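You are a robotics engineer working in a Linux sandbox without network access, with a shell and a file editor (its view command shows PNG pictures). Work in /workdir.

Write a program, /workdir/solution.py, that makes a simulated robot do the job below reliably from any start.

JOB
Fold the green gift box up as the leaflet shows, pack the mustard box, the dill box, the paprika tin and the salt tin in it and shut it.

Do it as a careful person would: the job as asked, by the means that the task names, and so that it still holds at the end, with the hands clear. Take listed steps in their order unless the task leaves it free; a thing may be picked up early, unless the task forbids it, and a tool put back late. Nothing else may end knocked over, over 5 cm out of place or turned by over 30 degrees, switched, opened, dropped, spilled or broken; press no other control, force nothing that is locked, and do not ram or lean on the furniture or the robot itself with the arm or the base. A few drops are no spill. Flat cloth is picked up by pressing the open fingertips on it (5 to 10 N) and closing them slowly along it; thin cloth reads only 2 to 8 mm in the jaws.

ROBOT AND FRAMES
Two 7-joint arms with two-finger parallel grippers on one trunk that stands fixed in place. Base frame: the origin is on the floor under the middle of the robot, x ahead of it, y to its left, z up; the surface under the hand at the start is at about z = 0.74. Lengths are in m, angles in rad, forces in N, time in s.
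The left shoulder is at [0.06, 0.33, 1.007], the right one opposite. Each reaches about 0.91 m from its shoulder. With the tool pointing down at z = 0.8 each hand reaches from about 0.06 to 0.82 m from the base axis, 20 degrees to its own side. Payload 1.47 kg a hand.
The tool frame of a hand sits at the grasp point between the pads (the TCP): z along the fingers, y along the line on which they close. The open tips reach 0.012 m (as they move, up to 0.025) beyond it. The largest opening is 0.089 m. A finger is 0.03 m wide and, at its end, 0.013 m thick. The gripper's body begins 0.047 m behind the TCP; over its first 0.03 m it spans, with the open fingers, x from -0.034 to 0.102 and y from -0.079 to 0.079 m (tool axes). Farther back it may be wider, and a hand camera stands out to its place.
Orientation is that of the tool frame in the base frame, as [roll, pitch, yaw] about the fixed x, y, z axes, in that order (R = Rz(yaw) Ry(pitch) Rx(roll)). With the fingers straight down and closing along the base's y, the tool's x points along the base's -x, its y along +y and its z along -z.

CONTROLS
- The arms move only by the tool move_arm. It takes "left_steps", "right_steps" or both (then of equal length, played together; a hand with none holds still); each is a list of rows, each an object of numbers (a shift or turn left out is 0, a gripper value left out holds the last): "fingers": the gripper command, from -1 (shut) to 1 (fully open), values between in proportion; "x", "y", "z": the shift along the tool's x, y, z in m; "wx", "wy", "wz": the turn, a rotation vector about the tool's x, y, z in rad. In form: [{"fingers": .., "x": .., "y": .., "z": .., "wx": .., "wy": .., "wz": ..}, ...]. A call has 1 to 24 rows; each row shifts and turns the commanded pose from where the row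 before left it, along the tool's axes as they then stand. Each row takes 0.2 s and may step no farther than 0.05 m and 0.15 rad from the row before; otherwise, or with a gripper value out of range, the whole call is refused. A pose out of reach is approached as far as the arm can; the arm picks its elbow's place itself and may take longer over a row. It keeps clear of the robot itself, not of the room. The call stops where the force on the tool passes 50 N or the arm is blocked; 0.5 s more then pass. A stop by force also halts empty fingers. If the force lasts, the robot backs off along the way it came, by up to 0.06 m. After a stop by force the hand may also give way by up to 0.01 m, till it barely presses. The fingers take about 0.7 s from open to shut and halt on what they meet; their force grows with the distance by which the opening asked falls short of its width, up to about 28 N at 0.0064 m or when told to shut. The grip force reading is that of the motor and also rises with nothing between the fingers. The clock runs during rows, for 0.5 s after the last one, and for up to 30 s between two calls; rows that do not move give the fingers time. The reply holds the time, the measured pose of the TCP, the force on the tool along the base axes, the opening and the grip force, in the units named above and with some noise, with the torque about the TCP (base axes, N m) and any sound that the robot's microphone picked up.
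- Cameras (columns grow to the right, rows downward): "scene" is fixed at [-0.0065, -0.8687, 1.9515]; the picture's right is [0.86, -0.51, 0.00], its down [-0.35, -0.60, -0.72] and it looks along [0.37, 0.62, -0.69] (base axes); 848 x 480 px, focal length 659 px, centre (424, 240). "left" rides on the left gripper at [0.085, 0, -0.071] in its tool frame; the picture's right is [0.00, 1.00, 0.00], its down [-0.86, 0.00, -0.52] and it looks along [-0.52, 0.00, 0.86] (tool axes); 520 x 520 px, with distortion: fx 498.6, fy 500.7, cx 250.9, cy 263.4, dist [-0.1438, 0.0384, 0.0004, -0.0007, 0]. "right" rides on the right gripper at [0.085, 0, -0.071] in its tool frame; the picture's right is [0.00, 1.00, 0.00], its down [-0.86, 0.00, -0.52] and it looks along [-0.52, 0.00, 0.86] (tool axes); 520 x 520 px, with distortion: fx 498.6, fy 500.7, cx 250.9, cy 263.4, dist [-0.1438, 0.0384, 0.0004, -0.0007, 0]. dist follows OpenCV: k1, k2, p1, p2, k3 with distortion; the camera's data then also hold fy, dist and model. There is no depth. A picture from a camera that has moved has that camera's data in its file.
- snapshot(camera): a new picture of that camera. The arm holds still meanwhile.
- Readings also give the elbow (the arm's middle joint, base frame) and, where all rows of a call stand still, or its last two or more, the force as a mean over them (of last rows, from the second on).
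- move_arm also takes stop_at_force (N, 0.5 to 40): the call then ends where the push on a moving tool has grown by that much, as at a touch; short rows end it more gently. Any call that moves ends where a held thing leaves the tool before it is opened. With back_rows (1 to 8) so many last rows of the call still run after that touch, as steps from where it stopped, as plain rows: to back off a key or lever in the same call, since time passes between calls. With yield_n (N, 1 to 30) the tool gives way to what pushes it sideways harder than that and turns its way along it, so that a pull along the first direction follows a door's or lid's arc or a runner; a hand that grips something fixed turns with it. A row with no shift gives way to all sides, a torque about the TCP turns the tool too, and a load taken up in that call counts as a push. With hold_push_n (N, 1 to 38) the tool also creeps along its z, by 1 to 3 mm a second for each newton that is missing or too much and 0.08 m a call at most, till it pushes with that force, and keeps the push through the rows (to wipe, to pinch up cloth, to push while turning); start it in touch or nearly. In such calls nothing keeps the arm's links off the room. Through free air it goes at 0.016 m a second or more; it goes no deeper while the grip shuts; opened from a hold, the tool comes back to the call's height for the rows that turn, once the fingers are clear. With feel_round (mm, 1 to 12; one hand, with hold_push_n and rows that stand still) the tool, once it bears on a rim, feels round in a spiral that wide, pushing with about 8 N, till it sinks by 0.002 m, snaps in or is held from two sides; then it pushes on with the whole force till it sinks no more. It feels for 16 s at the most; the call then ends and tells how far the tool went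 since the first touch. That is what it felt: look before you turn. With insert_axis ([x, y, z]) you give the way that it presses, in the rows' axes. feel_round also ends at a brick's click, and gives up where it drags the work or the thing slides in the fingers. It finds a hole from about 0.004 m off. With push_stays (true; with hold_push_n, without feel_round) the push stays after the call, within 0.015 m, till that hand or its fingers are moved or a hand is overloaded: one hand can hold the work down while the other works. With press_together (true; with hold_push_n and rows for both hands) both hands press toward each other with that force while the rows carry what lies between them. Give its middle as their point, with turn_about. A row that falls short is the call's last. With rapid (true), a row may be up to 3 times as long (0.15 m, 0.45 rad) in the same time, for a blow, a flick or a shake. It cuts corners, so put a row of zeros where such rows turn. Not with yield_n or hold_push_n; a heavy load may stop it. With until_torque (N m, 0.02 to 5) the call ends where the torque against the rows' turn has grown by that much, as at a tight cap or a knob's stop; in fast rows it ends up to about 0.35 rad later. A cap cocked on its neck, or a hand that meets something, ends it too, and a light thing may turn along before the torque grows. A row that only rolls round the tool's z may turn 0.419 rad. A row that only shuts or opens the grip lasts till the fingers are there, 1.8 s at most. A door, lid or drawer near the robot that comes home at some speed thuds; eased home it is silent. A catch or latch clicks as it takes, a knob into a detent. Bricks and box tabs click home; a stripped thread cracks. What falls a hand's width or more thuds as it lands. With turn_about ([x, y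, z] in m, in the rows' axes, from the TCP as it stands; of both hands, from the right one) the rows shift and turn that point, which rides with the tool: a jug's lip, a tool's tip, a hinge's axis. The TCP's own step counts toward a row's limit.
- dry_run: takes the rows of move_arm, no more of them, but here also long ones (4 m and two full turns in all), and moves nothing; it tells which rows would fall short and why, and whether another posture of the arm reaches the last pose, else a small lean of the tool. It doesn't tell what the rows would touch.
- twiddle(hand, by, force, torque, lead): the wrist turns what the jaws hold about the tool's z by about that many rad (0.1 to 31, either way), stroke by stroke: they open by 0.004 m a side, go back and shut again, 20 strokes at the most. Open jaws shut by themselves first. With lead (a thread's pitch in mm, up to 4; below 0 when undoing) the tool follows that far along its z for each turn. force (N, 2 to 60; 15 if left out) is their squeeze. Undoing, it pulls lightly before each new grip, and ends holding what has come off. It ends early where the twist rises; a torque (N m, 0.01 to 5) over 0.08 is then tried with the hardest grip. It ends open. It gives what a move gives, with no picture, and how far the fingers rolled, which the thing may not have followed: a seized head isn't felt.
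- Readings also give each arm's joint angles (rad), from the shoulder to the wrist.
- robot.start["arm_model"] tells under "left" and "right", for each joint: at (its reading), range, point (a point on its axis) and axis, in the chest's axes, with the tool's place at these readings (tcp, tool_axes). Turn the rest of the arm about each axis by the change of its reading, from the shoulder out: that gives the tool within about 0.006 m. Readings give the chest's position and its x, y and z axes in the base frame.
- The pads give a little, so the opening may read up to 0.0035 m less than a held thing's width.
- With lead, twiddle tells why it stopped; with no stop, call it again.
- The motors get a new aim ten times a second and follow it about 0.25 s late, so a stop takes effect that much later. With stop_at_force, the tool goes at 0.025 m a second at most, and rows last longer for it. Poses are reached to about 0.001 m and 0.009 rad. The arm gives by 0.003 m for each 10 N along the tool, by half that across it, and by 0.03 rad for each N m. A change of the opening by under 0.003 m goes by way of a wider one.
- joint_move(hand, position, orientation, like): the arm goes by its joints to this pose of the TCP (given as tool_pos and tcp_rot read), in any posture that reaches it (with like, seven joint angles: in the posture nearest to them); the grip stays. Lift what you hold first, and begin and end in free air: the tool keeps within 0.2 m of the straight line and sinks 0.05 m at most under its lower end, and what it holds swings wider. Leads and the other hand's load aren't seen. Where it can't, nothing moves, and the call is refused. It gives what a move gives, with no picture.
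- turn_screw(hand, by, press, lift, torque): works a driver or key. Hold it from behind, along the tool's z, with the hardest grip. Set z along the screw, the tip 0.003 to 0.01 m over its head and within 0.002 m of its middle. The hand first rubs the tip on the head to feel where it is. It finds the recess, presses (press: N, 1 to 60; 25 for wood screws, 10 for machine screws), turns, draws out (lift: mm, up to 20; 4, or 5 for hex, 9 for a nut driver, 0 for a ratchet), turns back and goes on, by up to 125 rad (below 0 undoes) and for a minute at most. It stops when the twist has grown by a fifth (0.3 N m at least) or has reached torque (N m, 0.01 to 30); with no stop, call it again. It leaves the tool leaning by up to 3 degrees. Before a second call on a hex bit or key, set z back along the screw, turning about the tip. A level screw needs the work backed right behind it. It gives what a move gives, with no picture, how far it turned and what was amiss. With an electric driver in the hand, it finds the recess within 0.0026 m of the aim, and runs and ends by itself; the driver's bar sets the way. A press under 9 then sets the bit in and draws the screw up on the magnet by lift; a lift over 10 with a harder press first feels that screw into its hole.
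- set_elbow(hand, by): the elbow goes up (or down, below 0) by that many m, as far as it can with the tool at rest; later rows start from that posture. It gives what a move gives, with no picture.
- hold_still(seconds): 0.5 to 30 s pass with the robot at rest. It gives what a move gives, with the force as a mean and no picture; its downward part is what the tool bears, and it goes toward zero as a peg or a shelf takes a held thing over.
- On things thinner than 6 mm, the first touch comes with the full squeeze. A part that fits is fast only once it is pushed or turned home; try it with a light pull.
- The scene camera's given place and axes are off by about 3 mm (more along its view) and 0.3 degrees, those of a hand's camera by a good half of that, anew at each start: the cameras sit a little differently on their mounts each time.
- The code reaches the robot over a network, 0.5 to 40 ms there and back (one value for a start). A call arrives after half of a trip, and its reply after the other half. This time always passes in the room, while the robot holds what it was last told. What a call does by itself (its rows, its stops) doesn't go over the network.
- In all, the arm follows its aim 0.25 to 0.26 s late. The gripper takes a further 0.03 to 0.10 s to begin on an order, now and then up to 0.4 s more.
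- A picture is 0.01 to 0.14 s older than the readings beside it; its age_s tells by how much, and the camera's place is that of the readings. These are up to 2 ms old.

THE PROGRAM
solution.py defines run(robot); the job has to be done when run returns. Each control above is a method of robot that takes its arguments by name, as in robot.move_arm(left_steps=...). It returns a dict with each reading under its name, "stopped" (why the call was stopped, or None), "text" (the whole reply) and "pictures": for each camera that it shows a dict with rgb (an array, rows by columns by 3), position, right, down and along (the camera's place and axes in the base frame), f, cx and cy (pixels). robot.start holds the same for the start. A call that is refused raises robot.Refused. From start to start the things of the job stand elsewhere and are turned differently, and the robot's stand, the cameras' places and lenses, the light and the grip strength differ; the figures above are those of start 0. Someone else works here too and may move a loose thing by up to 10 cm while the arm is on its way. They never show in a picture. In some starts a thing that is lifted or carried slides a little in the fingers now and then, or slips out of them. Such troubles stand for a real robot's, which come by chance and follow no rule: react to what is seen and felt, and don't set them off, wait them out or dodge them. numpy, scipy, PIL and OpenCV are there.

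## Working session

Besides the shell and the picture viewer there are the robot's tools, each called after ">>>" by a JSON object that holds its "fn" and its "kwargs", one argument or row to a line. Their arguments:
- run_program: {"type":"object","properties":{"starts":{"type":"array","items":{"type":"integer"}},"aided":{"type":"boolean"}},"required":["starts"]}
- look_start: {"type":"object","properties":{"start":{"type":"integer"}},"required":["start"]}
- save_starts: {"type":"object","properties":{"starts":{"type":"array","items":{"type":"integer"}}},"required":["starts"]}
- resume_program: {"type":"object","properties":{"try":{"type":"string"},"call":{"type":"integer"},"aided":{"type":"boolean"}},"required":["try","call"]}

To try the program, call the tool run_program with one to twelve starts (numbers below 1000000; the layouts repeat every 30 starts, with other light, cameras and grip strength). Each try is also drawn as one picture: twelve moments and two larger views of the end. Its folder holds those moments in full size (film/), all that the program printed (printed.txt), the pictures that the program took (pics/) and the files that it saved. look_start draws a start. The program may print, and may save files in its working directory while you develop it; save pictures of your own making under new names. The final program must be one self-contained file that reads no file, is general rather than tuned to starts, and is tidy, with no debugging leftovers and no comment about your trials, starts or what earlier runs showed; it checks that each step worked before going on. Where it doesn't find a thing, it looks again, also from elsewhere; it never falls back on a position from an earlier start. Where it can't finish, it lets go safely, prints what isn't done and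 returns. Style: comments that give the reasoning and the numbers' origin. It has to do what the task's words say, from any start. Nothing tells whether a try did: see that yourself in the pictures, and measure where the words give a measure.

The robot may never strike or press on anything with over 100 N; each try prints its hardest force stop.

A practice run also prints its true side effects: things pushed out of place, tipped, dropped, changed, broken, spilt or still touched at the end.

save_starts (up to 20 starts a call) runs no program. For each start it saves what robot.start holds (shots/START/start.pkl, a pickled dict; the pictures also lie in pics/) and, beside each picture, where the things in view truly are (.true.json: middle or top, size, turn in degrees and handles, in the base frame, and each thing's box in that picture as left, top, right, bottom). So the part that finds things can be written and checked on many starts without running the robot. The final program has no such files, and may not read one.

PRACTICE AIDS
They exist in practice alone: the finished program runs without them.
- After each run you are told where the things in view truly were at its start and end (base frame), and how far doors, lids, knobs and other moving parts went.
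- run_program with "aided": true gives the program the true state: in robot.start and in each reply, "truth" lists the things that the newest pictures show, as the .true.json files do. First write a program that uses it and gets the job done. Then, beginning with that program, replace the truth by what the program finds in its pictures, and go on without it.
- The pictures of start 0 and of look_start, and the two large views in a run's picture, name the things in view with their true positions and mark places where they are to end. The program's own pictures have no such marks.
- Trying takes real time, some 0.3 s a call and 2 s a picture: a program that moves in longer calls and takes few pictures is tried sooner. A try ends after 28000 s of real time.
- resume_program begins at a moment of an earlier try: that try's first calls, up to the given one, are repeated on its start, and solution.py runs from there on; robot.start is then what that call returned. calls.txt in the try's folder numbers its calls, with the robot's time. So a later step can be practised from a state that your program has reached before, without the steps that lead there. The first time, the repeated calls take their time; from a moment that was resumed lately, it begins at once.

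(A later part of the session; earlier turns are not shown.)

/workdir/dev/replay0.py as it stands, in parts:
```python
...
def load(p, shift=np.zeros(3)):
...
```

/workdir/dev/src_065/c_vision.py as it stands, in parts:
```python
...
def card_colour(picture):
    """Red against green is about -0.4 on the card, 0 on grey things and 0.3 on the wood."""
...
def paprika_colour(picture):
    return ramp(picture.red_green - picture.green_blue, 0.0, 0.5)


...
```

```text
truly, at the start (base frame, m): green gift box middle [0.586, 0.224, 0.741], turned -137.0 degrees; mustard box middle [0.718, -0.321, 0.753], turned -140.0 degrees; green gift box inside top [0.589, 0.221, 0.743], turned -137.0 degrees; dill box middle [0.577, -0.332, 0.753], turned -140.0 degrees; paprika tin middle [0.622, -0.393, 0.753], turned -149.0 degrees; salt tin middle [0.673, -0.26, 0.753], turned -149.0 degrees; green gift box right wall top middle [0.468, 0.112, 0.741], turned to 0.0 degrees (shut 90.0, open 0.0); green gift box right inner wall middle [0.444, 0.089, 0.741], turned to 0.0 degrees (shut 90.0, open 0.0); green gift box right outer wall middle [0.493, 0.136, 0.741], turned to -0.0 degrees (shut 90.0, open 0.0); green gift box right front ear middle [0.44, 0.204, 0.741], turned to -0.0 degrees (shut 90.0, open 0.0); green gift box right back ear middle [0.558, 0.08, 0.741], turned to 0.0 degrees (shut 90.0, open 0.0); green gift box front wall middle [0.527, 0.287, 0.741], turned to 0.0 degrees (shut 90.0, open 0.0); green gift box back wall middle [0.646, 0.161, 0.741], turned to -0.0 degrees (shut 90.0, open 0.0); green gift box right lid wing middle [0.626, 0.023, 0.741], turned to 0.0 degrees (shut 90.0, open 0.0); green gift box lid middle [0.705, 0.099, 0.741], turned to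 -0.0 degrees (shut 90.0, open 0.0); green gift box left front ear middle [0.615, 0.369, 0.741], turned to -0.0 degrees (shut 90.0, open 0.0)
truly, at the end (base frame, m): green gift box middle [0.485, 0.137, 0.741], turned -91.0 degrees; green gift box left wall top middle [0.487, 0.232, 0.803], turned to 81.5 degrees (shut 90.0, open 0.0); green gift box left outer wall middle [0.487, 0.235, 0.772], turned to 89.6 degrees (shut 90.0, open 0.0); green gift box left inner wall middle [0.487, 0.228, 0.774], turned to 97.7 degrees (shut 90.0, open 0.0); green gift box left lid wing middle [0.487, 0.218, 0.779], turned to 103.0 degrees (shut 90.0, open 0.0); green gift box lid middle [0.486, 0.137, 0.8], turned to 90.9 degrees (shut 90.0, open 0.0); green gift box front wall middle [0.428, 0.137, 0.772], turned to 89.1 degrees (shut 90.0, open 0.0); green gift box tuck flap middle [0.431, 0.137, 0.771], turned to 88.7 degrees (shut 90.0, open 0.0); seasoning tray middle [0.648, -0.327, 0.746], turned -143.0 degrees; green gift box back wall middle [0.541, 0.136, 0.772], turned to 91.3 degrees (shut 90.0, open 0.0)
truly, parts that move: green gift box right wall top turns from 90 (shut) to 0 (open) degrees: 0 at the start, 0 to 96.9 on the way, 79.8 at the end; green gift box right inner wall turns from 90 (shut) to 0 (open) degrees: 0 at the start, 0 to 110.2 on the way, 99.4 at the end; green gift box right outer wall turns from 90 (shut) to 0 (open) degrees: -0 at the start, -0 to 90.4 on the way, 89.6 at the end; green gift box right front ear turns from 90 (shut) to 0 (open) degrees: -0 at the start, -38.2 to 151.9 on the way, 89.5 at the end; green gift box right back ear turns from 90 (shut) to 0 (open) degrees: 0 at the start, -78.2 to 155.1 on the way, 89.5 at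 the end; green gift box front wall turns from 90 (shut) to 0 (open) degrees: 0 at the start, 0 to 149.4 on the way, 89.1 at the end; green gift box back wall turns from 90 (shut) to 0 (open) degrees: -0 at the start, -0 to 162.3 on the way, 91.3 at the end; green gift box right lid wing turns from 90 (shut) to 0 (open) degrees: 0 at the start, 0 to 172 on the way, 103.2 at the end
The box is folded, packed and shut.

start 184: the program ran to its end; ended at 716 s after 401 calls; force stops 0; side effects: none; picture: runs/065_start184/film.png
truly, at the start (base frame, m): green gift box middle [0.563, -0.051, 0.741], turned 47.0 degrees; mustard box middle [0.688, -0.418, 0.753], turned -125.0 degrees; green gift box inside top [0.56, -0.048, 0.743], turned 47.0 degrees; dill box middle [0.554, -0.465, 0.753], turned -125.0 degrees; paprika tin middle [0.613, -0.512, 0.753], turned -134.0 degrees; salt tin middle [0.628, -0.371, 0.753], turned -134.0 degrees; green gift box left lid wing middle [0.361, -0.014, 0.741], turned to 0.0 degrees (shut 90.0, open 0.0); green gift box left back ear middle [0.419, -0.081, 0.741], turned to 0.0 degrees (shut 90.0, open 0.0); green gift box lid middle [0.436, 0.066, 0.741], turned to -0.0 degrees (shut 90.0, open 0.0); green gift box back wall middle [0.499, 0.009, 0.741], turned to -0.0 degrees (shut 90.0, open 0.0); green gift box left outer wall middle [0.475, -0.145, 0.741], turned to -0.0 degrees (shut 90.0, open 0.0); green gift box left wall top middle [0.452, -0.17, 0.741], turned to 0.0 degrees (shut 90.0, open 0.0); green gift box tuck flap middle [0.376, 0.122, 0.741], turned to -0.0 degrees (shut 90.0, open 0.0); green gift box left inner wall middle [0.43, -0.195, 0.741], turned to 0.0 degrees (shut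 90.0, open 0.0); seasoning tray middle [0.621, -0.442, 0.746], turned -128.0 degrees; green gift box right lid wing middle [0.51, 0.147, 0.741], turned to 0.0 degrees (shut 90.0, open 0.0)
truly, at the end (base frame, m): green gift box middle [0.486, 0.142, 0.741], turned -92.0 degrees; green gift box left wall top middle [0.489, 0.237, 0.803], turned to 85.4 degrees (shut 90.0, open 0.0); green gift box left outer wall middle [0.489, 0.24, 0.772], turned to 89.6 degrees (shut 90.0, open 0.0); green gift box left inner wall middle [0.489, 0.233, 0.773], turned to 93.9 degrees (shut 90.0, open 0.0); green gift box left lid wing middle [0.489, 0.224, 0.779], turned to 103.0 degrees (shut 90.0, open 0.0); seasoning tray middle [0.621, -0.442, 0.746], turned -128.0 degrees; green gift box lid middle [0.486, 0.142, 0.8], turned to 90.8 degrees (shut 90.0, open 0.0); green gift box front wall middle [0.429, 0.143, 0.772], turned to 89.1 degrees (shut 90.0, open 0.0); green gift box tuck flap middle [0.432, 0.143, 0.771], turned to 88.8 degrees (shut 90.0, open 0.0); green gift box back wall middle [0.542, 0.14, 0.772], turned to 91.3 degrees (shut 90.0, open 0.0)
truly, parts that move: green gift box left lid wing turns from 90 (shut) to 0 (open) degrees: 0 at the start, 0 to 172 on the way, 103 at the end; green gift box left back ear turns from 90 (shut) to 0 (open) degrees: 0 at the start, -78.7 to 154 on the way, 89.5 at the end; green gift box lid turns from 90 (shut) to 0 (open) degrees: -0 at the start, -71.7 to 90.8 on the way, 90.8 at the end; green gift box back wall turns from 90 (shut) to 0 (open) degrees: -0 at the start, -0 to 162.4 on the way, 91.3 at the end; green gift box left outer wall turns from 90 (shut) to 0 (open) degrees: -0 at the start, -1.7 to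 90.4 on the way, 89.6 at the end; green gift box left wall top turns from 90 (shut) to 0 (open) degrees: 0 at the start, 0 to 99.2 on the way, 85.4 at the end; green gift box tuck flap turns from 90 (shut) to 0 (open) degrees: -0 at the start, -7.2 to 106.9 on the way, 88.8 at the end; green gift box left inner wall turns from 90 (shut) to 0 (open) degrees: 0 at the start, 0 to 109.9 on the way, 93.9 at the end
The box is folded, packed and shut.

start 185: the program ran to its end; ended at 694 s after 383 calls; force stops 0; side effects: none; picture: runs/065_start185/film.png
truly, at the start (base frame, m): green gift box middle [0.56, 0.092, 0.741], turned -77.0 degrees; mustard box middle [0.64, -0.435, 0.753], turned 131.0 degrees; green gift box inside top [0.564, 0.093, 0.743], turned -77.0 degrees; dill box middle [0.626, -0.294, 0.753], turned 131.0 degrees; paprika tin middle [0.566, -0.341, 0.753], turned 122.0 degrees; salt tin middle [0.7, -0.389, 0.753], turned 122.0 degrees; green gift box front wall middle [0.476, 0.072, 0.741], turned to 0.0 degrees (shut 90.0, open 0.0); green gift box right front ear middle [0.504, -0.045, 0.741], turned to -0.0 degrees (shut 90.0, open 0.0); green gift box left front ear middle [0.449, 0.189, 0.741], turned to -0.0 degrees (shut 90.0, open 0.0); seasoning tray middle [0.633, -0.365, 0.746], turned 128.0 degrees; green gift box right outer wall middle [0.59, -0.034, 0.741], turned to -0.0 degrees (shut 90.0, open 0.0); green gift box left outer wall middle [0.53, 0.217, 0.741], turned to -0.0 degrees (shut 90.0, open 0.0); green gift box right wall top middle [0.597, -0.067, 0.741], turned to 0.0 degrees (shut 90.0, open 0.0); green gift box left wall top middle [0.523, 0.25, 0.741], turned to 0.0 degrees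 (shut 90.0, open 0.0); green gift box right inner wall middle [0.605, -0.099, 0.741], turned to 0.0 degrees (shut 90.0, open 0.0); green gift box back wall middle [0.645, 0.112, 0.741], turned to -0.0 degrees (shut 90.0, open 0.0)
truly, at the end (base frame, m): green gift box middle [0.528, 0.143, 0.741], turned -91.0 degrees; green gift box left wall top middle [0.529, 0.238, 0.803], turned to 84.1 degrees (shut 90.0, open 0.0); green gift box left outer wall middle [0.529, 0.241, 0.772], turned to 89.6 degrees (shut 90.0, open 0.0); green gift box left inner wall middle [0.529, 0.234, 0.773], turned to 95.2 degrees (shut 90.0, open 0.0); green gift box left lid wing middle [0.529, 0.225, 0.778], turned to 103.0 degrees (shut 90.0, open 0.0); seasoning tray middle [0.633, -0.365, 0.746], turned 128.0 degrees; green gift box lid middle [0.528, 0.143, 0.8], turned to 91.1 degrees (shut 90.0, open 0.0); green gift box front wall middle [0.47, 0.144, 0.772], turned to 88.9 degrees (shut 90.0, open 0.0); green gift box tuck flap middle [0.474, 0.144, 0.771], turned to 88.4 degrees (shut 90.0, open 0.0); green gift box back wall middle [0.583, 0.142, 0.772], turned to 91.3 degrees (shut 90.0, open 0.0)
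truly, parts that move: green gift box front wall turns from 90 (shut) to 0 (open) degrees: 0 at the start, 0 to 151.4 on the way, 88.9 at the end; green gift box right front ear turns from 90 (shut) to 0 (open) degrees: -0 at the start, -46.1 to 155.2 on the way, 89.5 at the end; green gift box left front ear turns from 90 (shut) to 0 (open) degrees: -0 at the start, -46.1 to 151.1 on the way, 89.5 at the end; green gift box right outer wall turns from 90 (shut) to 0 (open) degrees: -0 at the start, -0 to 90.4 on the way, 89.6 at the end; green gift box left outer wall turns from 90 (shut) to 0 (open) degrees: -0 at the start, -1.7 to 90.4 on the way, 89.6 at the end; green gift box right wall top turns from 90 (shut) to 0 (open) degrees: 0 at the start, -0.2 to 99.2 on the way, 83.3 at the end; green gift box left wall top turns from 90 (shut) to 0 (open) degrees: 0 at the start, 0 to 99.1 on the way, 84.1 at the end; green gift box right inner wall turns from 90 (shut) to 0 (open) degrees: 0 at the start, -0.1 to 109.6 on the way, 96 at the end
The box is folded, packed and shut.

start 186: the program ran to its end; ended at 772 s after 425 calls; force stops 0; side effects: none; picture: runs/065_start186/film.png
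truly, at the start (base frame, m): green gift box middle [0.594, 0.296, 0.741], turned -31.0 degrees; mustard box middle [0.689, -0.214, 0.753], turned -64.0 degrees; green gift box inside top [0.596, 0.299, 0.743], turned -31.0 degrees; dill box middle [0.665, -0.354, 0.753], turned -64.0 degrees; paprika tin middle [0.735, -0.325, 0.753], turned -73.0 degrees; salt tin middle [0.619, -0.243, 0.753], turned -73.0 degrees; green gift box front wall middle [0.549, 0.222, 0.741], turned to 0.0 degrees (shut 90.0, open 0.0); green gift box left front ear middle [0.447, 0.285, 0.741], turned to -0.0 degrees (shut 90.0, open 0.0); green gift box right front ear middle [0.652, 0.16, 0.741], turned to -0.0 degrees (shut 90.0, open 0.0); red napkin middle [0.616, -0.646, 0.762]; green gift box left outer wall middle [0.484, 0.363, 0.741], turned to -0.0 degrees (shut 90.0, open 0.0); green gift box left wall top middle [0.455, 0.38, 0.741], turned to -0.0 degrees (shut 90.0, open 0.0); green gift box right outer wall middle [0.704, 0.229, 0.741], turned to -0.0 degrees (shut 90.0, open 0.0); green gift box left inner wall middle [0.426, 0.398, 0.741], turned to -0.0 degrees (shut 90.0, open 0.0); green gift box right wall top middle [0.733, 0.211, 0.741], turned to 0.0 degrees (shut 90.0, open 0.0); green gift box back wall middle [0.639, 0.37, 0.741], turned to -0.0 degrees (shut 90.0, open 0.0)
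truly, at the end (base frame, m): green gift box middle [0.527, 0.16, 0.741], turned -92.0 degrees; green gift box left wall top middle [0.53, 0.255, 0.803], turned to 82.7 degrees (shut 90.0, open 0.0); green gift box left front ear middle [0.497, 0.256, 0.772], turned to 89.5 degrees (shut 90.0, open 0.0); green gift box left outer wall middle [0.53, 0.258, 0.772], turned to 89.6 degrees (shut 90.0, open 0.0); green gift box left inner wall middle [0.53, 0.251, 0.773], turned to 96.6 degrees (shut 90.0, open 0.0); green gift box left lid wing middle [0.53, 0.242, 0.778], turned to 103.1 degrees (shut 90.0, open 0.0); green gift box front wall middle [0.469, 0.162, 0.772], turned to 86.7 degrees (shut 90.0, open 0.0); green gift box lid middle [0.527, 0.16, 0.8], turned to 91.1 degrees (shut 90.0, open 0.0); green gift box tuck flap middle [0.473, 0.162, 0.771], turned to 88.4 degrees (shut 90.0, open 0.0); red napkin middle [0.616, -0.646, 0.762]; green gift box back wall middle [0.583, 0.158, 0.772], turned to 91.3 degrees (shut 90.0, open 0.0); seasoning tray middle [0.677, -0.284, 0.746], turned -67.0 degrees
truly, parts that move: green gift box front wall turns from 90 (shut) to 0 (open) degrees: 0 at the start, 0 to 149.5 on the way, 86.7 at the end; green gift box left front ear turns from 90 (shut) to 0 (open) degrees: -0 at the start, -38.6 to 154.9 on the way, 89.5 at the end; green gift box right front ear turns from 90 (shut) to 0 (open) degrees: -0 at the start, -38.6 to 153.8 on the way, 89.5 at the end; green gift box left outer wall turns from 90 (shut) to 0 (open) degrees: -0 at the start, -1.7 to 90.4 on the way, 89.6 at the end; green gift box left wall top turns from 90 (shut) to 0 (open) degrees: -0 at the start, -0 to 99.3 on the way, 82.7 at the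 end; green gift box right outer wall turns from 90 (shut) to 0 (open) degrees: -0 at the start, -0 to 90.4 on the way, 89.6 at the end; green gift box left inner wall turns from 90 (shut) to 0 (open) degrees: -0 at the start, -0 to 109.9 on the way, 96.6 at the end; green gift box right wall top turns from 90 (shut) to 0 (open) degrees: 0 at the start, -0.1 to 99.3 on the way, 82.7 at the end
The box is folded, packed and shut.

start 187: the program ran to its end; ended at 795 s after 449 calls; force stops 0; side effects: none; picture: runs/065_start187/film.png
truly, at the start (base frame, m): green gift box middle [0.575, 0.325, 0.741], turned -86.0 degrees; mustard box middle [0.738, -0.123, 0.753], turned 160.0 degrees; green gift box inside top [0.579, 0.326, 0.743], turned -86.0 degrees; dill box middle [0.656, -0.006, 0.753], turned 160.0 degrees; paprika tin middle [0.627, -0.077, 0.753], turned 151.0 degrees; salt tin middle [0.767, -0.053, 0.753], turned 151.0 degrees; green gift box front wall middle [0.488, 0.319, 0.741], turned to 0.0 degrees (shut 90.0, open 0.0); green gift box right front ear middle [0.498, 0.2, 0.741], turned to -0.0 degrees (shut 90.0, open 0.0); green gift box left front ear middle [0.48, 0.439, 0.741], turned to -0.0 degrees (shut 90.0, open 0.0); green gift box right outer wall middle [0.584, 0.197, 0.741], turned to -0.0 degrees (shut 90.0, open 0.0); green gift box right wall top middle [0.587, 0.163, 0.741], turned to 0.0 degrees (shut 90.0, open 0.0); green gift box left outer wall middle [0.565, 0.454, 0.741], turned to -0.0 degrees (shut 90.0, open 0.0); green gift box back wall middle [0.662, 0.332, 0.741], turned to -0.0 degrees (shut 90.0, open 0.0); green gift box right inner wall middle [0.589, 0.13, 0.741], turned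 to 0.0 degrees (shut 90.0, open 0.0); green gift box left wall top middle [0.563, 0.488, 0.741], turned to 0.0 degrees (shut 90.0, open 0.0); green gift box right back ear middle [0.669, 0.212, 0.741], turned to 0.0 degrees (shut 90.0, open 0.0)
truly, at the end (base frame, m): green gift box middle [0.527, 0.197, 0.741], turned -91.0 degrees; green gift box left wall top middle [0.529, 0.292, 0.803], turned to 83.8 degrees (shut 90.0, open 0.0); green gift box left outer wall middle [0.529, 0.295, 0.772], turned to 89.6 degrees (shut 90.0, open 0.0); green gift box left lid wing middle [0.529, 0.279, 0.779], turned to 103.1 degrees (shut 90.0, open 0.0); green gift box left inner wall middle [0.529, 0.288, 0.773], turned to 95.5 degrees (shut 90.0, open 0.0); green gift box lid middle [0.527, 0.197, 0.801], turned to 90.3 degrees (shut 90.0, open 0.0); green gift box front wall middle [0.47, 0.198, 0.772], turned to 89.1 degrees (shut 90.0, open 0.0); green gift box tuck flap middle [0.473, 0.198, 0.772], turned to 89.3 degrees (shut 90.0, open 0.0); green gift box back wall middle [0.583, 0.195, 0.772], turned to 91.3 degrees (shut 90.0, open 0.0); green gift box right wall top middle [0.525, 0.102, 0.803], turned to 80.3 degrees (shut 90.0, open 0.0)
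truly, parts that move: green gift box front wall turns from 90 (shut) to 0 (open) degrees: 0 at the start, 0 to 147.1 on the way, 89.1 at the end; green gift box right front ear turns from 90 (shut) to 0 (open) degrees: -0 at the start, -27.9 to 156 on the way, 89.5 at the end; green gift box left front ear turns from 90 (shut) to 0 (open) degrees: -0 at the start, -27.9 to 150.7 on the way, 89.5 at the end; green gift box right outer wall turns from 90 (shut) to 0 (open) degrees: -0 at the start, -0 to 90.4 on the way, 89.6 at the end; green gift box right wall top turns from 90 (shut) to 0 (open) degrees: 0 at the start, 0 to 98.9 on the way, 80.3 at the end; green gift box left outer wall turns from 90 (shut) to 0 (open) degrees: -0 at the start, -1.7 to 90.4 on the way, 89.6 at the end; green gift box back wall turns from 90 (shut) to 0 (open) degrees: -0 at the start, -0 to 162.5 on the way, 91.3 at the end; green gift box right inner wall turns from 90 (shut) to 0 (open) degrees: 0 at the start, 0 to 109.8 on the way, 99 at the end
The box is folded, packed and shut.

start 188: the program ran to its end; ended at 708 s after 383 calls; force stops 0; side effects: none; picture: runs/065_start188/film.png
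truly, at the start (base frame, m): green gift box middle [0.59, 0.11, 0.741], turned -118.0 degrees; mustard box middle [0.661, -0.234, 0.753], turned -90.0 degrees; green gift box inside top [0.594, 0.108, 0.743], turned -118.0 degrees; dill box middle [0.579, -0.35, 0.753], turned -90.0 degrees; paprika tin middle [0.655, -0.354, 0.753], turned -99.0 degrees; salt tin middle [0.585, -0.23, 0.753], turned -99.0 degrees; green gift box front wall middle [0.513, 0.151, 0.741], turned to 0.0 degrees (shut 90.0, open 0.0); green gift box right front ear middle [0.458, 0.044, 0.741], turned to -0.0 degrees (shut 90.0, open 0.0); green gift box right outer wall middle [0.53, -0.004, 0.741], turned to -0.0 degrees (shut 90.0, open 0.0); green gift box right wall top middle [0.514, -0.034, 0.741], turned to 0.0 degrees (shut 90.0, open 0.0); green gift box left front ear middle [0.57, 0.256, 0.741], turned to -0.0 degrees (shut 90.0, open 0.0); green gift box right inner wall middle [0.499, -0.063, 0.741], turned to 0.0 degrees (shut 90.0, open 0.0); green gift box left outer wall middle [0.65, 0.224, 0.741], turned to -0.0 degrees (shut 90.0, open 0.0); green gift box back wall middle [0.667, 0.07, 0.741], turned to -0.0 degrees (shut 90.0, open 0.0); green gift box right back ear middle [0.61, -0.036, 0.741], turned to 0.0 degrees (shut 90.0, open 0.0); green gift box left wall top middle [0.666, 0.254, 0.741], turned to 0.0 degrees (shut 90.0, open 0.0)
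truly, at the end (base frame, m): green gift box middle [0.525, 0.201, 0.741], turned -91.0 degrees; green gift box left wall top middle [0.527, 0.296, 0.803], turned to 82.0 degrees (shut 90.0, open 0.0); green gift box left front ear middle [0.494, 0.297, 0.772], turned to 89.5 degrees (shut 90.0, open 0.0); green gift box left outer wall middle [0.527, 0.3, 0.772], turned to 89.6 degrees (shut 90.0, open 0.0); green gift box left lid wing middle [0.527, 0.283, 0.779], turned to 103.1 degrees (shut 90.0, open 0.0); green gift box left inner wall middle [0.527, 0.293, 0.773], turned to 97.3 degrees (shut 90.0, open 0.0); green gift box lid middle [0.525, 0.201, 0.801], turned to 90.4 degrees (shut 90.0, open 0.0); green gift box front wall middle [0.467, 0.203, 0.772], turned to 86.8 degrees (shut 90.0, open 0.0); green gift box tuck flap middle [0.471, 0.202, 0.772], turned to 89.1 degrees (shut 90.0, open 0.0); seasoning tray middle [0.62, -0.292, 0.746], turned -93.0 degrees; green gift box back wall middle [0.581, 0.2, 0.772], turned to 91.3 degrees (shut 90.0, open 0.0); green gift box right wall top middle [0.523, 0.106, 0.803], turned to 80.5 degrees (shut 90.0, open 0.0); green gift box right front ear middle [0.49, 0.107, 0.772], turned to 89.5 degrees (shut 90.0, open 0.0); green gift box right inner wall middle [0.523, 0.11, 0.774], turned to 98.7 degrees (shut 90.0, open 0.0)
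truly, parts that move: green gift box front wall turns from 90 (shut) to 0 (open) degrees: 0 at the start, 0 to 149.3 on the way, 86.8 at the end; green gift box right front ear turns from 90 (shut) to 0 (open) degrees: -0 at the start, -38.1 to 152.7 on the way, 89.5 at the end; green gift box right outer wall turns from 90 (shut) to 0 (open) degrees: -0 at the start, -0 to 90.4 on the way, 89.6 at the end; green gift box right wall top turns from 90 (shut) to 0 (open) degrees: 0 at the start, 0 to 99.2 on the way, 80.5 at the end; green gift box left front ear turns from 90 (shut) to 0 (open) degrees: -0 at the start, -38.1 to 152.3 on the way, 89.5 at the end; green gift box right inner wall turns from 90 (shut) to 0 (open) degrees: 0 at the start, 0 to 109 on the way, 98.7 at the end; green gift box left outer wall turns from 90 (shut) to 0 (open) degrees: -0 at the start, -1.8 to 90.4 on the way, 89.6 at the end; green gift box back wall turns from 90 (shut) to 0 (open) degrees: -0 at the start, -0 to 162.5 on the way, 91.3 at the end
The box is folded, packed and shut.

start 189: the program ran to its end; ended at 702 s after 399 calls; force stops 1, the hardest at 50 N; side effects: none; picture: runs/065_start189/film.png
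truly, at the start (base frame, m): green gift box middle [0.558, 0.167, 0.741], turned -75.0 degrees; mustard box middle [0.634, -0.146, 0.753], turned 25.0 degrees; green gift box inside top [0.562, 0.168, 0.743], turned -75.0 degrees; dill box middle [0.774, -0.172, 0.753], turned 25.0 degrees; paprika tin middle [0.746, -0.102, 0.753], turned 16.0 degrees; salt tin middle [0.663, -0.217, 0.753], turned 16.0 degrees; green gift box front wall middle [0.474, 0.145, 0.741], turned to 0.0 degrees (shut 90.0, open 0.0); green gift box left front ear middle [0.445, 0.261, 0.741], turned to -0.0 degrees (shut 90.0, open 0.0); green gift box right front ear middle [0.505, 0.029, 0.741], turned to -0.0 degrees (shut 90.0, open 0.0); green gift box left outer wall middle [0.525, 0.291, 0.741], turned to -0.0 degrees (shut 90.0, open 0.0); green gift box right outer wall middle [0.59, 0.042, 0.741], turned to -0.0 degrees (shut 90.0, open 0.0); green gift box left wall top middle [0.517, 0.324, 0.741], turned to 0.0 degrees (shut 90.0, open 0.0); green gift box right wall top middle [0.599, 0.009, 0.741], turned to 0.0 degrees (shut 90.0, open 0.0); green gift box back wall middle [0.642, 0.188, 0.741], turned to -0.0 degrees (shut 90.0, open 0.0); red napkin middle [0.616, -0.646, 0.762]; green gift box left inner wall middle [0.508, 0.356, 0.741], turned to 0.0 degrees (shut 90.0, open 0.0)
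truly, at the end (base frame, m): green gift box middle [0.533, 0.166, 0.741], turned -91.0 degrees; green gift box left wall top middle [0.535, 0.261, 0.803], turned to 84.0 degrees (shut 90.0, open 0.0); green gift box left front ear middle [0.502, 0.261, 0.771], turned to 89.5 degrees (shut 90.0, open 0.0); green gift box left outer wall middle [0.535, 0.264, 0.772], turned to 89.6 degrees (shut 90.0, open 0.0); green gift box left inner wall middle [0.535, 0.257, 0.773], turned to 95.3 degrees (shut 90.0, open 0.0); green gift box left lid wing middle [0.535, 0.248, 0.779], turned to 103.1 degrees (shut 90.0, open 0.0); green gift box lid middle [0.533, 0.166, 0.801], turned to 90.3 degrees (shut 90.0, open 0.0); green gift box front wall middle [0.476, 0.166, 0.772], turned to 88.1 degrees (shut 90.0, open 0.0); green gift box tuck flap middle [0.479, 0.166, 0.772], turned to 89.2 degrees (shut 90.0, open 0.0); green gift box back wall middle [0.589, 0.165, 0.772], turned to 91.3 degrees (shut 90.0, open 0.0)
truly, parts that move: green gift box front wall turns from 90 (shut) to 0 (open) degrees: 0 at the start, 0 to 150 on the way, 88.1 at the end; green gift box left front ear turns from 90 (shut) to 0 (open) degrees: -0 at the start, -40.6 to 151 on the way, 89.5 at the end; green gift box right front ear turns from 90 (shut) to 0 (open) degrees: -0 at the start, -40.6 to 152.4 on the way, 89.5 at the end; green gift box left outer wall turns from 90 (shut) to 0 (open) degrees: -0 at the start, -0.9 to 90.4 on the way, 89.6 at the end; green gift box right outer wall turns from 90 (shut) to 0 (open) degrees: -0 at the start, -0 to 90.4 on the way, 89.6 at the end; green gift box left wall top turns from 90 (shut) to 0 (open) degrees: 0 at the start, -0.1 to 99.1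 on the way, 84 at the end; green gift box right wall top turns from 90 (shut) to 0 (open) degrees: 0 at the start, -0.1 to 83.9 on the way, 80.2 at the end; green gift box back wall turns from 90 (shut) to 0 (open) degrees: -0 at the start, -0 to 162.4 on the way, 91.3 at the end
The box is folded, packed and shut.

start 190: the program ran to its end; ended at 770 s after 432 calls; force stops 1, the hardest at 50 N; side effects: none; picture: runs/065_start190/film.png
truly, at the start (base frame, m): green gift box middle [0.6, 0.21, 0.741], turned -94.0 degrees; mustard box middle [0.617, -0.121, 0.753], turned 25.0 degrees; green gift box inside top [0.604, 0.21, 0.743], turned -94.0 degrees; dill box middle [0.757, -0.146, 0.753], turned 25.0 degrees; paprika tin middle [0.728, -0.076, 0.753], turned 16.0 degrees; salt tin middle [0.646, -0.192, 0.753], turned 16.0 degrees; green gift box front wall middle [0.513, 0.216, 0.741], turned to 0.0 degrees (shut 90.0, open 0.0); green gift box right front ear middle [0.506, 0.096, 0.741], turned to -0.0 degrees (shut 90.0, open 0.0); green gift box left front ear middle [0.523, 0.336, 0.741], turned to -0.0 degrees (shut 90.0, open 0.0); green gift box right outer wall middle [0.591, 0.081, 0.741], turned to -0.0 degrees (shut 90.0, open 0.0); green gift box right inner wall middle [0.586, 0.014, 0.741], turned to 0.0 degrees (shut 90.0, open 0.0); green gift box right wall top middle [0.588, 0.047, 0.741], turned to 0.0 degrees (shut 90.0, open 0.0); seasoning tray middle [0.687, -0.134, 0.746], turned 22.0 degrees; green gift box left outer wall middle [0.609, 0.339, 0.741], turned to -0.0 degrees (shut 90.0, open 0.0); green gift box left wall top middle [0.612, 0.372, 0.741], turned to 0.0 degrees (shut 90.0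, open 0.0); green gift box back wall middle [0.687, 0.204, 0.741], turned to -0.0 degrees (shut 90.0, open 0.0)
truly, at the end (base frame, m): green gift box middle [0.583, 0.126, 0.741], turned -97.0 degrees; green gift box left wall top middle [0.595, 0.221, 0.803], turned to 81.1 degrees (shut 90.0, open 0.0); green gift box left outer wall middle [0.595, 0.224, 0.772], turned to 89.6 degrees (shut 90.0, open 0.0); green gift box left lid wing middle [0.592, 0.208, 0.782], turned to 103.1 degrees (shut 90.0, open 0.0); green gift box left inner wall middle [0.594, 0.217, 0.774], turned to 98.1 degrees (shut 90.0, open 0.0); green gift box tuck flap middle [0.529, 0.133, 0.779], turned to 92.4 degrees (shut 90.0, open 0.0); green gift box front wall middle [0.526, 0.134, 0.772], turned to 89.2 degrees (shut 90.0, open 0.0); green gift box lid middle [0.583, 0.126, 0.804], turned to 87.1 degrees (shut 90.0, open 0.0); red napkin middle [0.666, -0.646, 0.762]
truly, parts that move: green gift box front wall turns from 90 (shut) to 0 (open) degrees: 0 at the start, 0 to 148.7 on the way, 89.2 at the end; green gift box right front ear turns from 90 (shut) to 0 (open) degrees: -0 at the start, -35.2 to 151.7 on the way, 89.5 at the end; green gift box left front ear turns from 90 (shut) to 0 (open) degrees: -0 at the start, -35.2 to 152.6 on the way, 89.5 at the end; green gift box right outer wall turns from 90 (shut) to 0 (open) degrees: -0 at the start, -0 to 90.4 on the way, 89.6 at the end; green gift box right inner wall turns from 90 (shut) to 0 (open) degrees: 0 at the start, 0 to 110.2 on the way, 95.5 at the end; green gift box right wall top turns from 90 (shut) to 0 (open) degrees: 0 at the start, 0 to 97.9 on the way, 83.8 at the end; green gift box left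 outer wall turns from 90 (shut) to 0 (open) degrees: -0 at the start, -0.9 to 90.4 on the way, 89.6 at the end; green gift box left wall top turns from 90 (shut) to 0 (open) degrees: 0 at the start, -0.2 to 99.1 on the way, 81.1 at the end
The box is folded, packed and shut.

start 191: the program ran to its end; ended at 742 s after 409 calls; force stops 0; side effects: none; picture: runs/065_start191/film.png
truly, at the start (base frame, m): green gift box middle [0.504, 0.209, 0.741], turned -135.0 degrees; mustard box middle [0.683, -0.314, 0.753], turned -172.0 degrees; green gift box inside top [0.507, 0.206, 0.743], turned -135.0 degrees; dill box middle [0.556, -0.25, 0.753], turned -172.0 degrees; paprika tin middle [0.563, -0.326, 0.753], turned 179.0 degrees; salt tin middle [0.676, -0.239, 0.753], turned 179.0 degrees; green gift box right wall top middle [0.39, 0.093, 0.741], turned to 0.0 degrees (shut 90.0, open 0.0); green gift box right outer wall middle [0.414, 0.117, 0.741], turned to -0.0 degrees (shut 90.0, open 0.0); green gift box right inner wall middle [0.367, 0.069, 0.741], turned to 0.0 degrees (shut 90.0, open 0.0); green gift box right front ear middle [0.359, 0.183, 0.741], turned to -0.0 degrees (shut 90.0, open 0.0); green gift box right back ear middle [0.481, 0.063, 0.741], turned to 0.0 degrees (shut 90.0, open 0.0); green gift box front wall middle [0.443, 0.269, 0.741], turned to 0.0 degrees (shut 90.0, open 0.0); green gift box back wall middle [0.566, 0.147, 0.741], turned to -0.0 degrees (shut 90.0, open 0.0); green gift box right lid wing middle [0.551, 0.009, 0.741], turned to 0.0 degrees (shut 90.0, open 0.0); seasoning tray middle [0.619, -0.282, 0.746], turned -175.0 degrees; green gift box lid middle [0.627, 0.087, 0.741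], turned to -0.0 degrees (shut 90.0, open 0.0)
truly, at the end (base frame, m): green gift box middle [0.442, 0.142, 0.741], turned -91.0 degrees; green gift box left wall top middle [0.444, 0.237, 0.803], turned to 82.6 degrees (shut 90.0, open 0.0); green gift box left outer wall middle [0.444, 0.241, 0.772], turned to 89.6 degrees (shut 90.0, open 0.0); green gift box left inner wall middle [0.444, 0.234, 0.773], turned to 96.6 degrees (shut 90.0, open 0.0); green gift box left lid wing middle [0.444, 0.224, 0.779], turned to 103.0 degrees (shut 90.0, open 0.0); green gift box lid middle [0.442, 0.142, 0.801], turned to 90.7 degrees (shut 90.0, open 0.0); green gift box front wall middle [0.385, 0.143, 0.772], turned to 89.1 degrees (shut 90.0, open 0.0); green gift box tuck flap middle [0.388, 0.143, 0.772], turned to 88.9 degrees (shut 90.0, open 0.0); red napkin middle [0.516, -0.696, 0.762]; seasoning tray middle [0.619, -0.282, 0.746], turned -175.0 degrees; green gift box back wall middle [0.498, 0.141, 0.772], turned to 91.3 degrees (shut 90.0, open 0.0)
truly, parts that move: green gift box right wall top turns from 90 (shut) to 0 (open) degrees: 0 at the start, 0 to 97.2 on the way, 84.7 at the end; green gift box right outer wall turns from 90 (shut) to 0 (open) degrees: -0 at the start, -0 to 90.4 on the way, 89.6 at the end; green gift box right inner wall turns from 90 (shut) to 0 (open) degrees: 0 at the start, 0 to 109.5 on the way, 94.6 at the end; green gift box right front ear turns from 90 (shut) to 0 (open) degrees: -0 at the start, -30.2 to 153.5 on the way, 89.5 at the end; green gift box right back ear turns from 90 (shut) to 0 (open) degrees: 0 at the start, -78.8 to 155 on the way, 89.5 at the end; green gift box front wall turns from 90 (shut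) to 0 (open) degrees: 0 at the start, 0 to 147.6 on the way, 89.1 at the end; green gift box back wall turns from 90 (shut) to 0 (open) degrees: -0 at the start, -0 to 163 on the way, 91.3 at the end; green gift box right lid wing turns from 90 (shut) to 0 (open) degrees: 0 at the start, -0.1 to 172 on the way, 103.3 at the end
The box is folded, packed and shut.
```

```bash
cd /workdir; cat > dev/check_end.py <<'EOF'
import sys; sys.path.insert(0,'/workdir/dev')
from replay0 import *
from PIL import ImageDraw
ds=sorted(glob.glob('/workdir/runs/%s_start*'%sys.argv[1])); S=250
im=Image.new('RGB',(6*S,S*2*((len(ds)+5)//6)))
for i,d in enumerate(ds):
    ps=sorted(glob.glob(d+'/pics/*.png')); pick=None
    for p in ps[::-1]:
        j=json.load(open(p[:-4]+'.json'))
        if j['position'][2]<1.15 or 'right' not in p: continue
        P=load(p); c=slice(100,420)
        if (paprika_colour(P)[c,c]>0.9).sum()>300 and (card_colour(P)[c,c]>0.5).sum()>15000: pick=p; break
    for r,p in enumerate((pick,ps[-1])):
        if p:
            I=Image.open(p).convert('RGB').crop((90,90,430,430)).resize((S,S)); ImageDraw.Draw(I).text((4,4),d[-3:]+' '+os.path.basename(p)); im.paste(I,(S*(i%6),S*(2*(i//6)+r)))
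im.save('/tmp/m.png')
EOF
OMP_NUM_THREADS=1 python dev/check_end.py 065; ls runs/065_start190/film | tr '\n' ' '; sed -n '/^class ShutLid/,$p' src/e_steps.py; tail -28 runs/065_start190/calls.txt | tr '\n' ';'
```

```text
00_0s.png 01_39s.png 02_64s.png 03_100s.png 04_147s.png 05_185s.png 06_259s.png 07_322s.png 08_446s.png 09_619s.png 10_687s.png 11_770s.png class ShutLid(Step):
    """The front finger curls the tuck flap in behind the front wall while the back finger takes
    the lid down. The other hand stands behind the box, which would else slide away."""

    name = "shut the lid"
    yaws = BendLidFlaps.yaws
    least = {"lid": 84, "tuck": 80, ("wing", -1): 80, ("wing", 1): 80}
    tilt = 30
    along = 0       # both hands work this far to the right of the middle, where that is easier to reach
    felt_shut = False

    def backstop(self, box, off=0):
        towards = U * cos(25) + V * sin(25)
        return box.pose((self.along, HALF_V + 2 + off, 40), leaning(towards, 45), np.cross(UP, towards), 0, (-FACE, 0))

    def astride(self, box, point, lean, opening, finger):
        """The fingers close along v and lean to the front; the edge of the front (-1) or back (1) pad is at the point."""
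        across = V * cos(lean) + UP * sin(lean)
        return box.pose(point + self.along * U - finger * across * opening / 2, leaning(-V, lean), -U, opening)

    def on_tuck(self, box, slope, tuck, lean, off=0):
        """The front pad's edge on the tuck flap. From a slope of about 128 on, the back pad's edge bears on the lid."""
        span = 44
        along = span * sin(lean + 180 - slope) / sin(tuck) - CARD / 2 * sin(tuck / 2) / cos(tuck / 2)
        return self.astride(box, on_lid(slope, min(along, 34), -CARD / 2 - off, tuck), lean, span, -1)

    def on_top(self, box, slope, lean=0, opening=89):
        return self.astride(box, on_lid(slope, 62, -CARD / 2), lean, opening, 1)

    def paths(self, box):
        poses = [backed(self.on_tuck(box, 97, 60, 0, 12), 50), self.on_tuck(box, 158, 113, 20), self.on_top(box, 180)]
        return [(OTHER[self.hand], [backed(self.backstop(box, 8), 50), self.backstop(box)]), (self.hand, poses)]

    def suits(self, box, strain, spare):
        for most, self.along in itertools.product(sorted({EASY, strain}), (0, 30, 55)):
            if super().suits(box, most, spare):
                return True
        return False

    def act(self):
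        scene, arms, box, hand, other = self.scene, self.arms, self.box, self.hand, OTHER[self.hand]
        slope, tuck = box.folds["back"] + box.folds["lid"], box.folds["tuck"]
        scene.reach(other, self.backstop(box, 8))
        arms.move(other, [self.backstop(box)])
        if slope < 160:
            scene.reach(hand, self.on_tuck(box, slope, tuck, 0, 12))
            # The tuck flap's tip passes the front wall's top at a slope of 150, 16 mm inside it, and is 30 mm down at 169.
            way = ((100, 63, 0), (120, 78, 0), (128, 87, 2), (135, 97, 6), (141, 107, 10), (146, 116, 14), (150, 120, 17),
                   (154, 118, 19), (158, 113, 20), (162, 108, 18), (166, 104, 13), (169, 101, 8))
            arms.move(hand, [self.on_tuck(box, max(a, slope + 3), b, lean) for a, b, lean in way], 7)
            arms.move(hand, [self.on_top(box, *place) for place in ((169, 8, 56), (170, 4, 72), (171,), (175,))], 8)
        else:       # the tuck flap is in already
            scene.reach(hand, self.on_top(box, 158))
        arms.touch(hand, self.on_top(box, 184), 10)
        # The last 10 degrees don't show in the box's outline, but they are felt: each is 1 mm at the fingertip.
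        self.felt_shut = arms.tip(hand)[2] < TABLE + WALL + CARD + 1
        self.expect({"lid": 90, "tuck": 89, ("wing", -1): 103, ("wing", 1): 103})
        scene.withdraw(hand, 80)
        arms.move(other, [self.backstop(box, 8), backed(self.backstop(box, 8), 50)])
        scene.busy.discard(other)

    def done(self):
        return super().done() and self.felt_shut
405 720.4 s move_arm;406 722.5 s joint_move;407 725.0 s move_arm;408 729.5 s hold_still;409 731.0 s move_arm;410 732.4 s move_arm;411 733.9 s move_arm;412 736.1 s joint_move;413 736.1 s snapshot;414 738.2 s move_arm;415 740.8 s joint_move;416 740.8 s snapshot;417 741.9 s move_arm;418 742.6 s move_arm;419 745.8 s joint_move;420 747.0 s move_arm;421 748.0 s move_arm;422 753.4 s move_arm;423 754.4 s move_arm;424 755.1 s move_arm;425 756.6 s move_arm;426 758.2 s move_arm;427 759.3 s move_arm;428 760.5 s move_arm;429 763.2 s joint_move;430 767.4 s joint_move;431 767.4 s snapshot;432 770.2 s joint_move;
```

View /tmp/m.png

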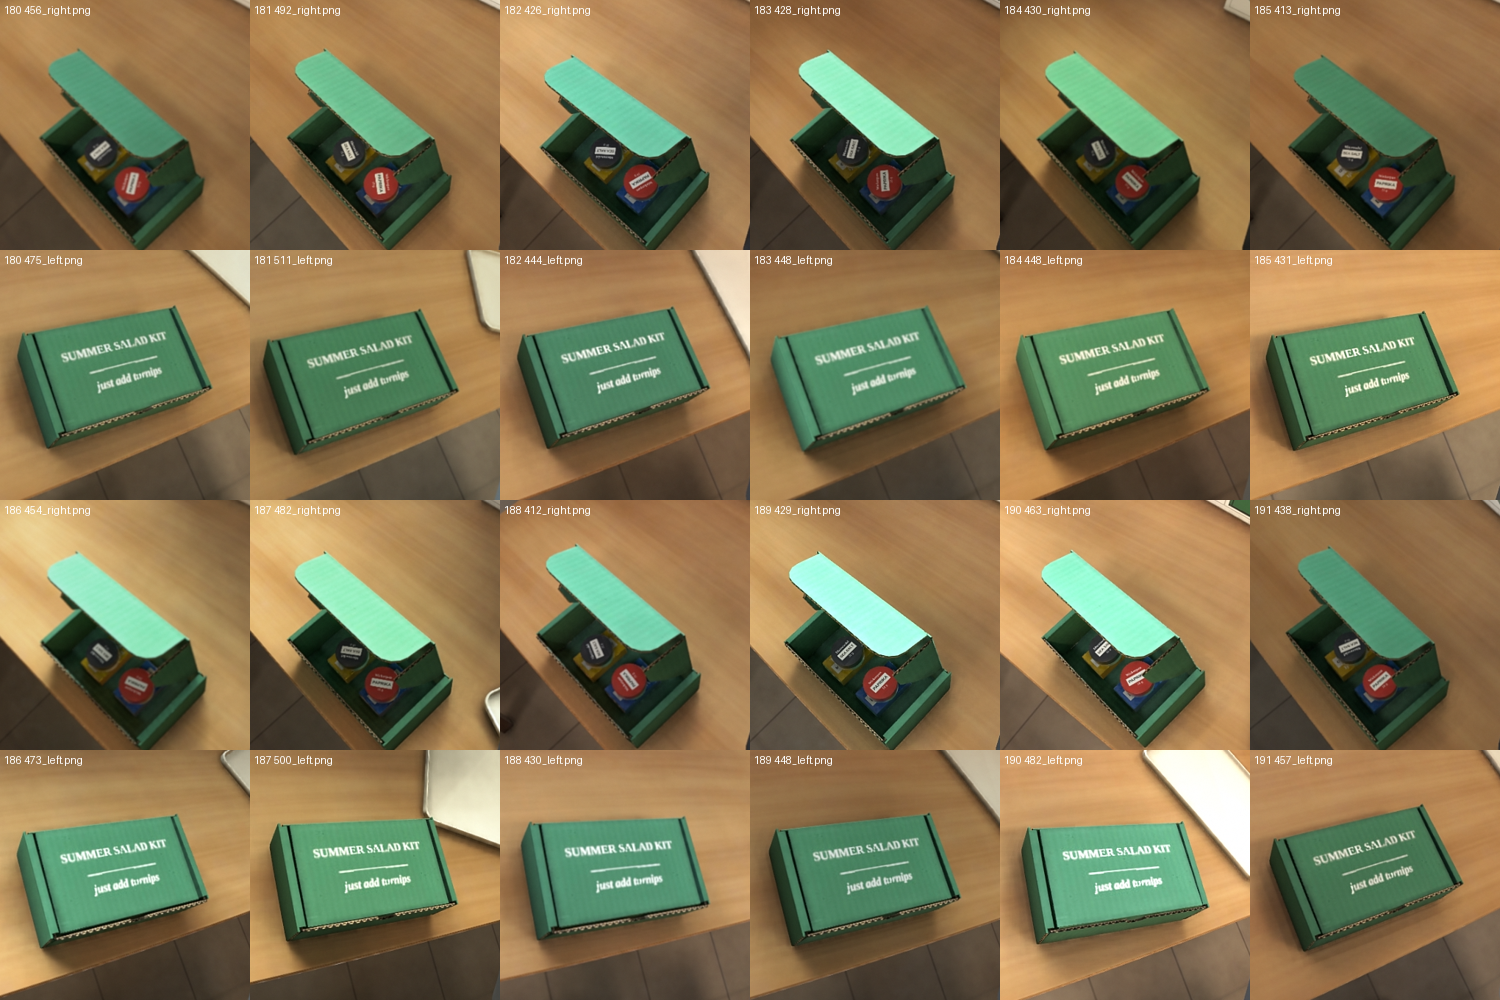

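View /workdir/runs/065_start190/film.png

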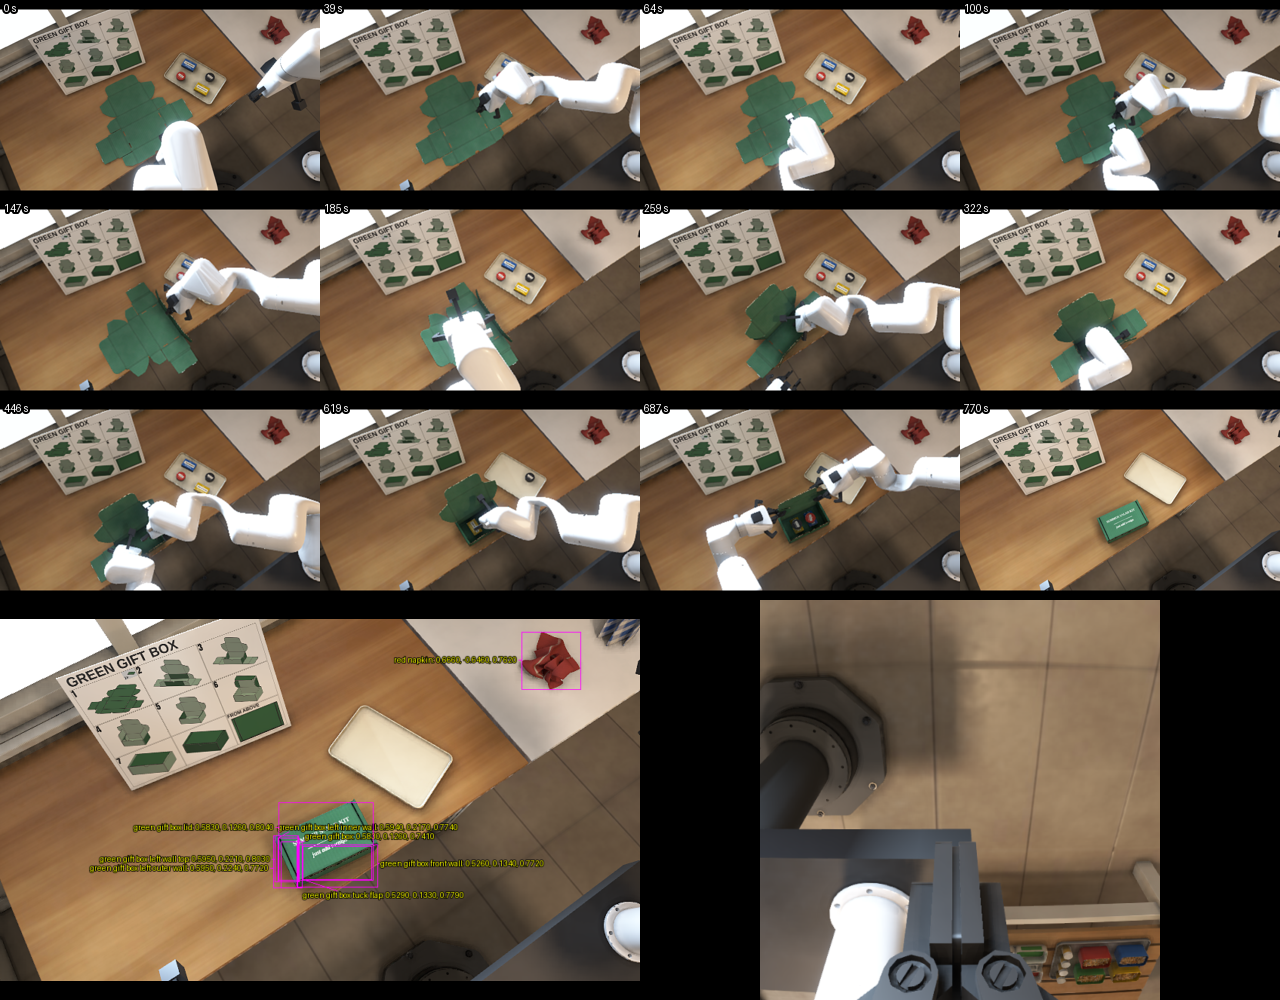

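```bash
cd /workdir; for d in runs/060_start* runs/051_start* runs/048_start* runs/046_start*; do [ -f $d/log.txt ] && awk -v d=${d#runs/} '/^STEP shut/{on=1} on&&/touch<act/{t=$5" "$6" "$7} on&&/ l=/{for(i=1;i<=NF;i++) if($i~/^l=/) l=$i} /^SURVEY/{s=$2} END{if(t) print d,t,l,s}' $d/log.txt; done; grep -A22 "^STEP shut" runs/048_start*/log.txt | head -26 | cut -d- -f2- | cut -c1-130
```

```text
060_start155 0,-49,63 F 1,-1,4 l=104(?) 525,141,-91
060_start156 1,-49,63 F 0,2,2 l=91(?) 528,164,-92
060_start157 -1,-50,63 F 1,1,3 l=90(?) 520,183,-91
060_start158 30,-44,67 F -1,3,9 l=90(?) 525,202,-91
060_start159 0,-49,61 F 0,2,2 l=90(?) 523,160,-89
060_start161 1,-49,62 F 1,0,4 l=96(?) 441,141,-91
060_start162 1,-49,61 F 0,1,3 l=91(?) 476,140,-92
060_start163 2,-50,62 F 1,0,4 l=93(?) 489,138,-91
060_start164 0,-49,61 F 0,0,4 l=97(?) 520,178,-90
060_start165 0,-49,63 F 1,0,4 l=92(?) 536,142,-91
060_start166 1,-49,62 F 0,2,4 l=94(?) 487,139,-90
060_start167 1,-50,61 F 0,1,3 l=90(?) 527,141,-91
051_start132 1,-49,62 F -1,0,3 l=92(91) 490,142,-91
051_start133 1,-49,62 F 1,0,3 l=90(91) 484,138,-90
051_start134 1,-49,62 F 0,0,4 l=90(90) 534,139,-91
051_start135 0,-49,62 F 0,-1,3 l=94(90) 528,139,-90
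051_start136 0,-50,62 F 0,2,3 l=90(90) 485,137,-92
051_start137 0,-47,61 F 0,-1,3 l=102(91) 525,142,-91
051_start138 1,-49,62 F 0,1,3 l=95(90) 583,124,-97
051_start139 0,-51,62 F 1,-1,2 l=91(90) 489,138,-91
051_start140 1,-50,61 F 0,1,2 l=92(91) 525,138,-91
051_start141 1,-49,61 F -2,0,3 l=101(91) 524,140,-92
051_start142 1,-51,61 F 0,0,5 l=90(91) 538,138,-90
051_start143 0,-49,61 F -1,0,2 l=92(91) 530,144,-91
046_start13 0,-50,61 F 0,0,4 l=93(91) 487,138,-91
046_start19 0,-49,62 F 0,0,3 l=90(91) 484,140,-92
046_start23 1,-50,62 F 0,-1,4 l=94(90) 535,140,-90
046_start24 1,-49,61 F 0,1,4 l=96(91) 489,142,-92
046_start26 55,-49,61 F -1,1,3 l=89(91) 428,239,-76
046_start28 -1,-49,61 F -1,1,4 l=90(91) 488,144,-91
046_start4 0,-48,62 F 1,0,4 l=92(90) 482,139,-91
```

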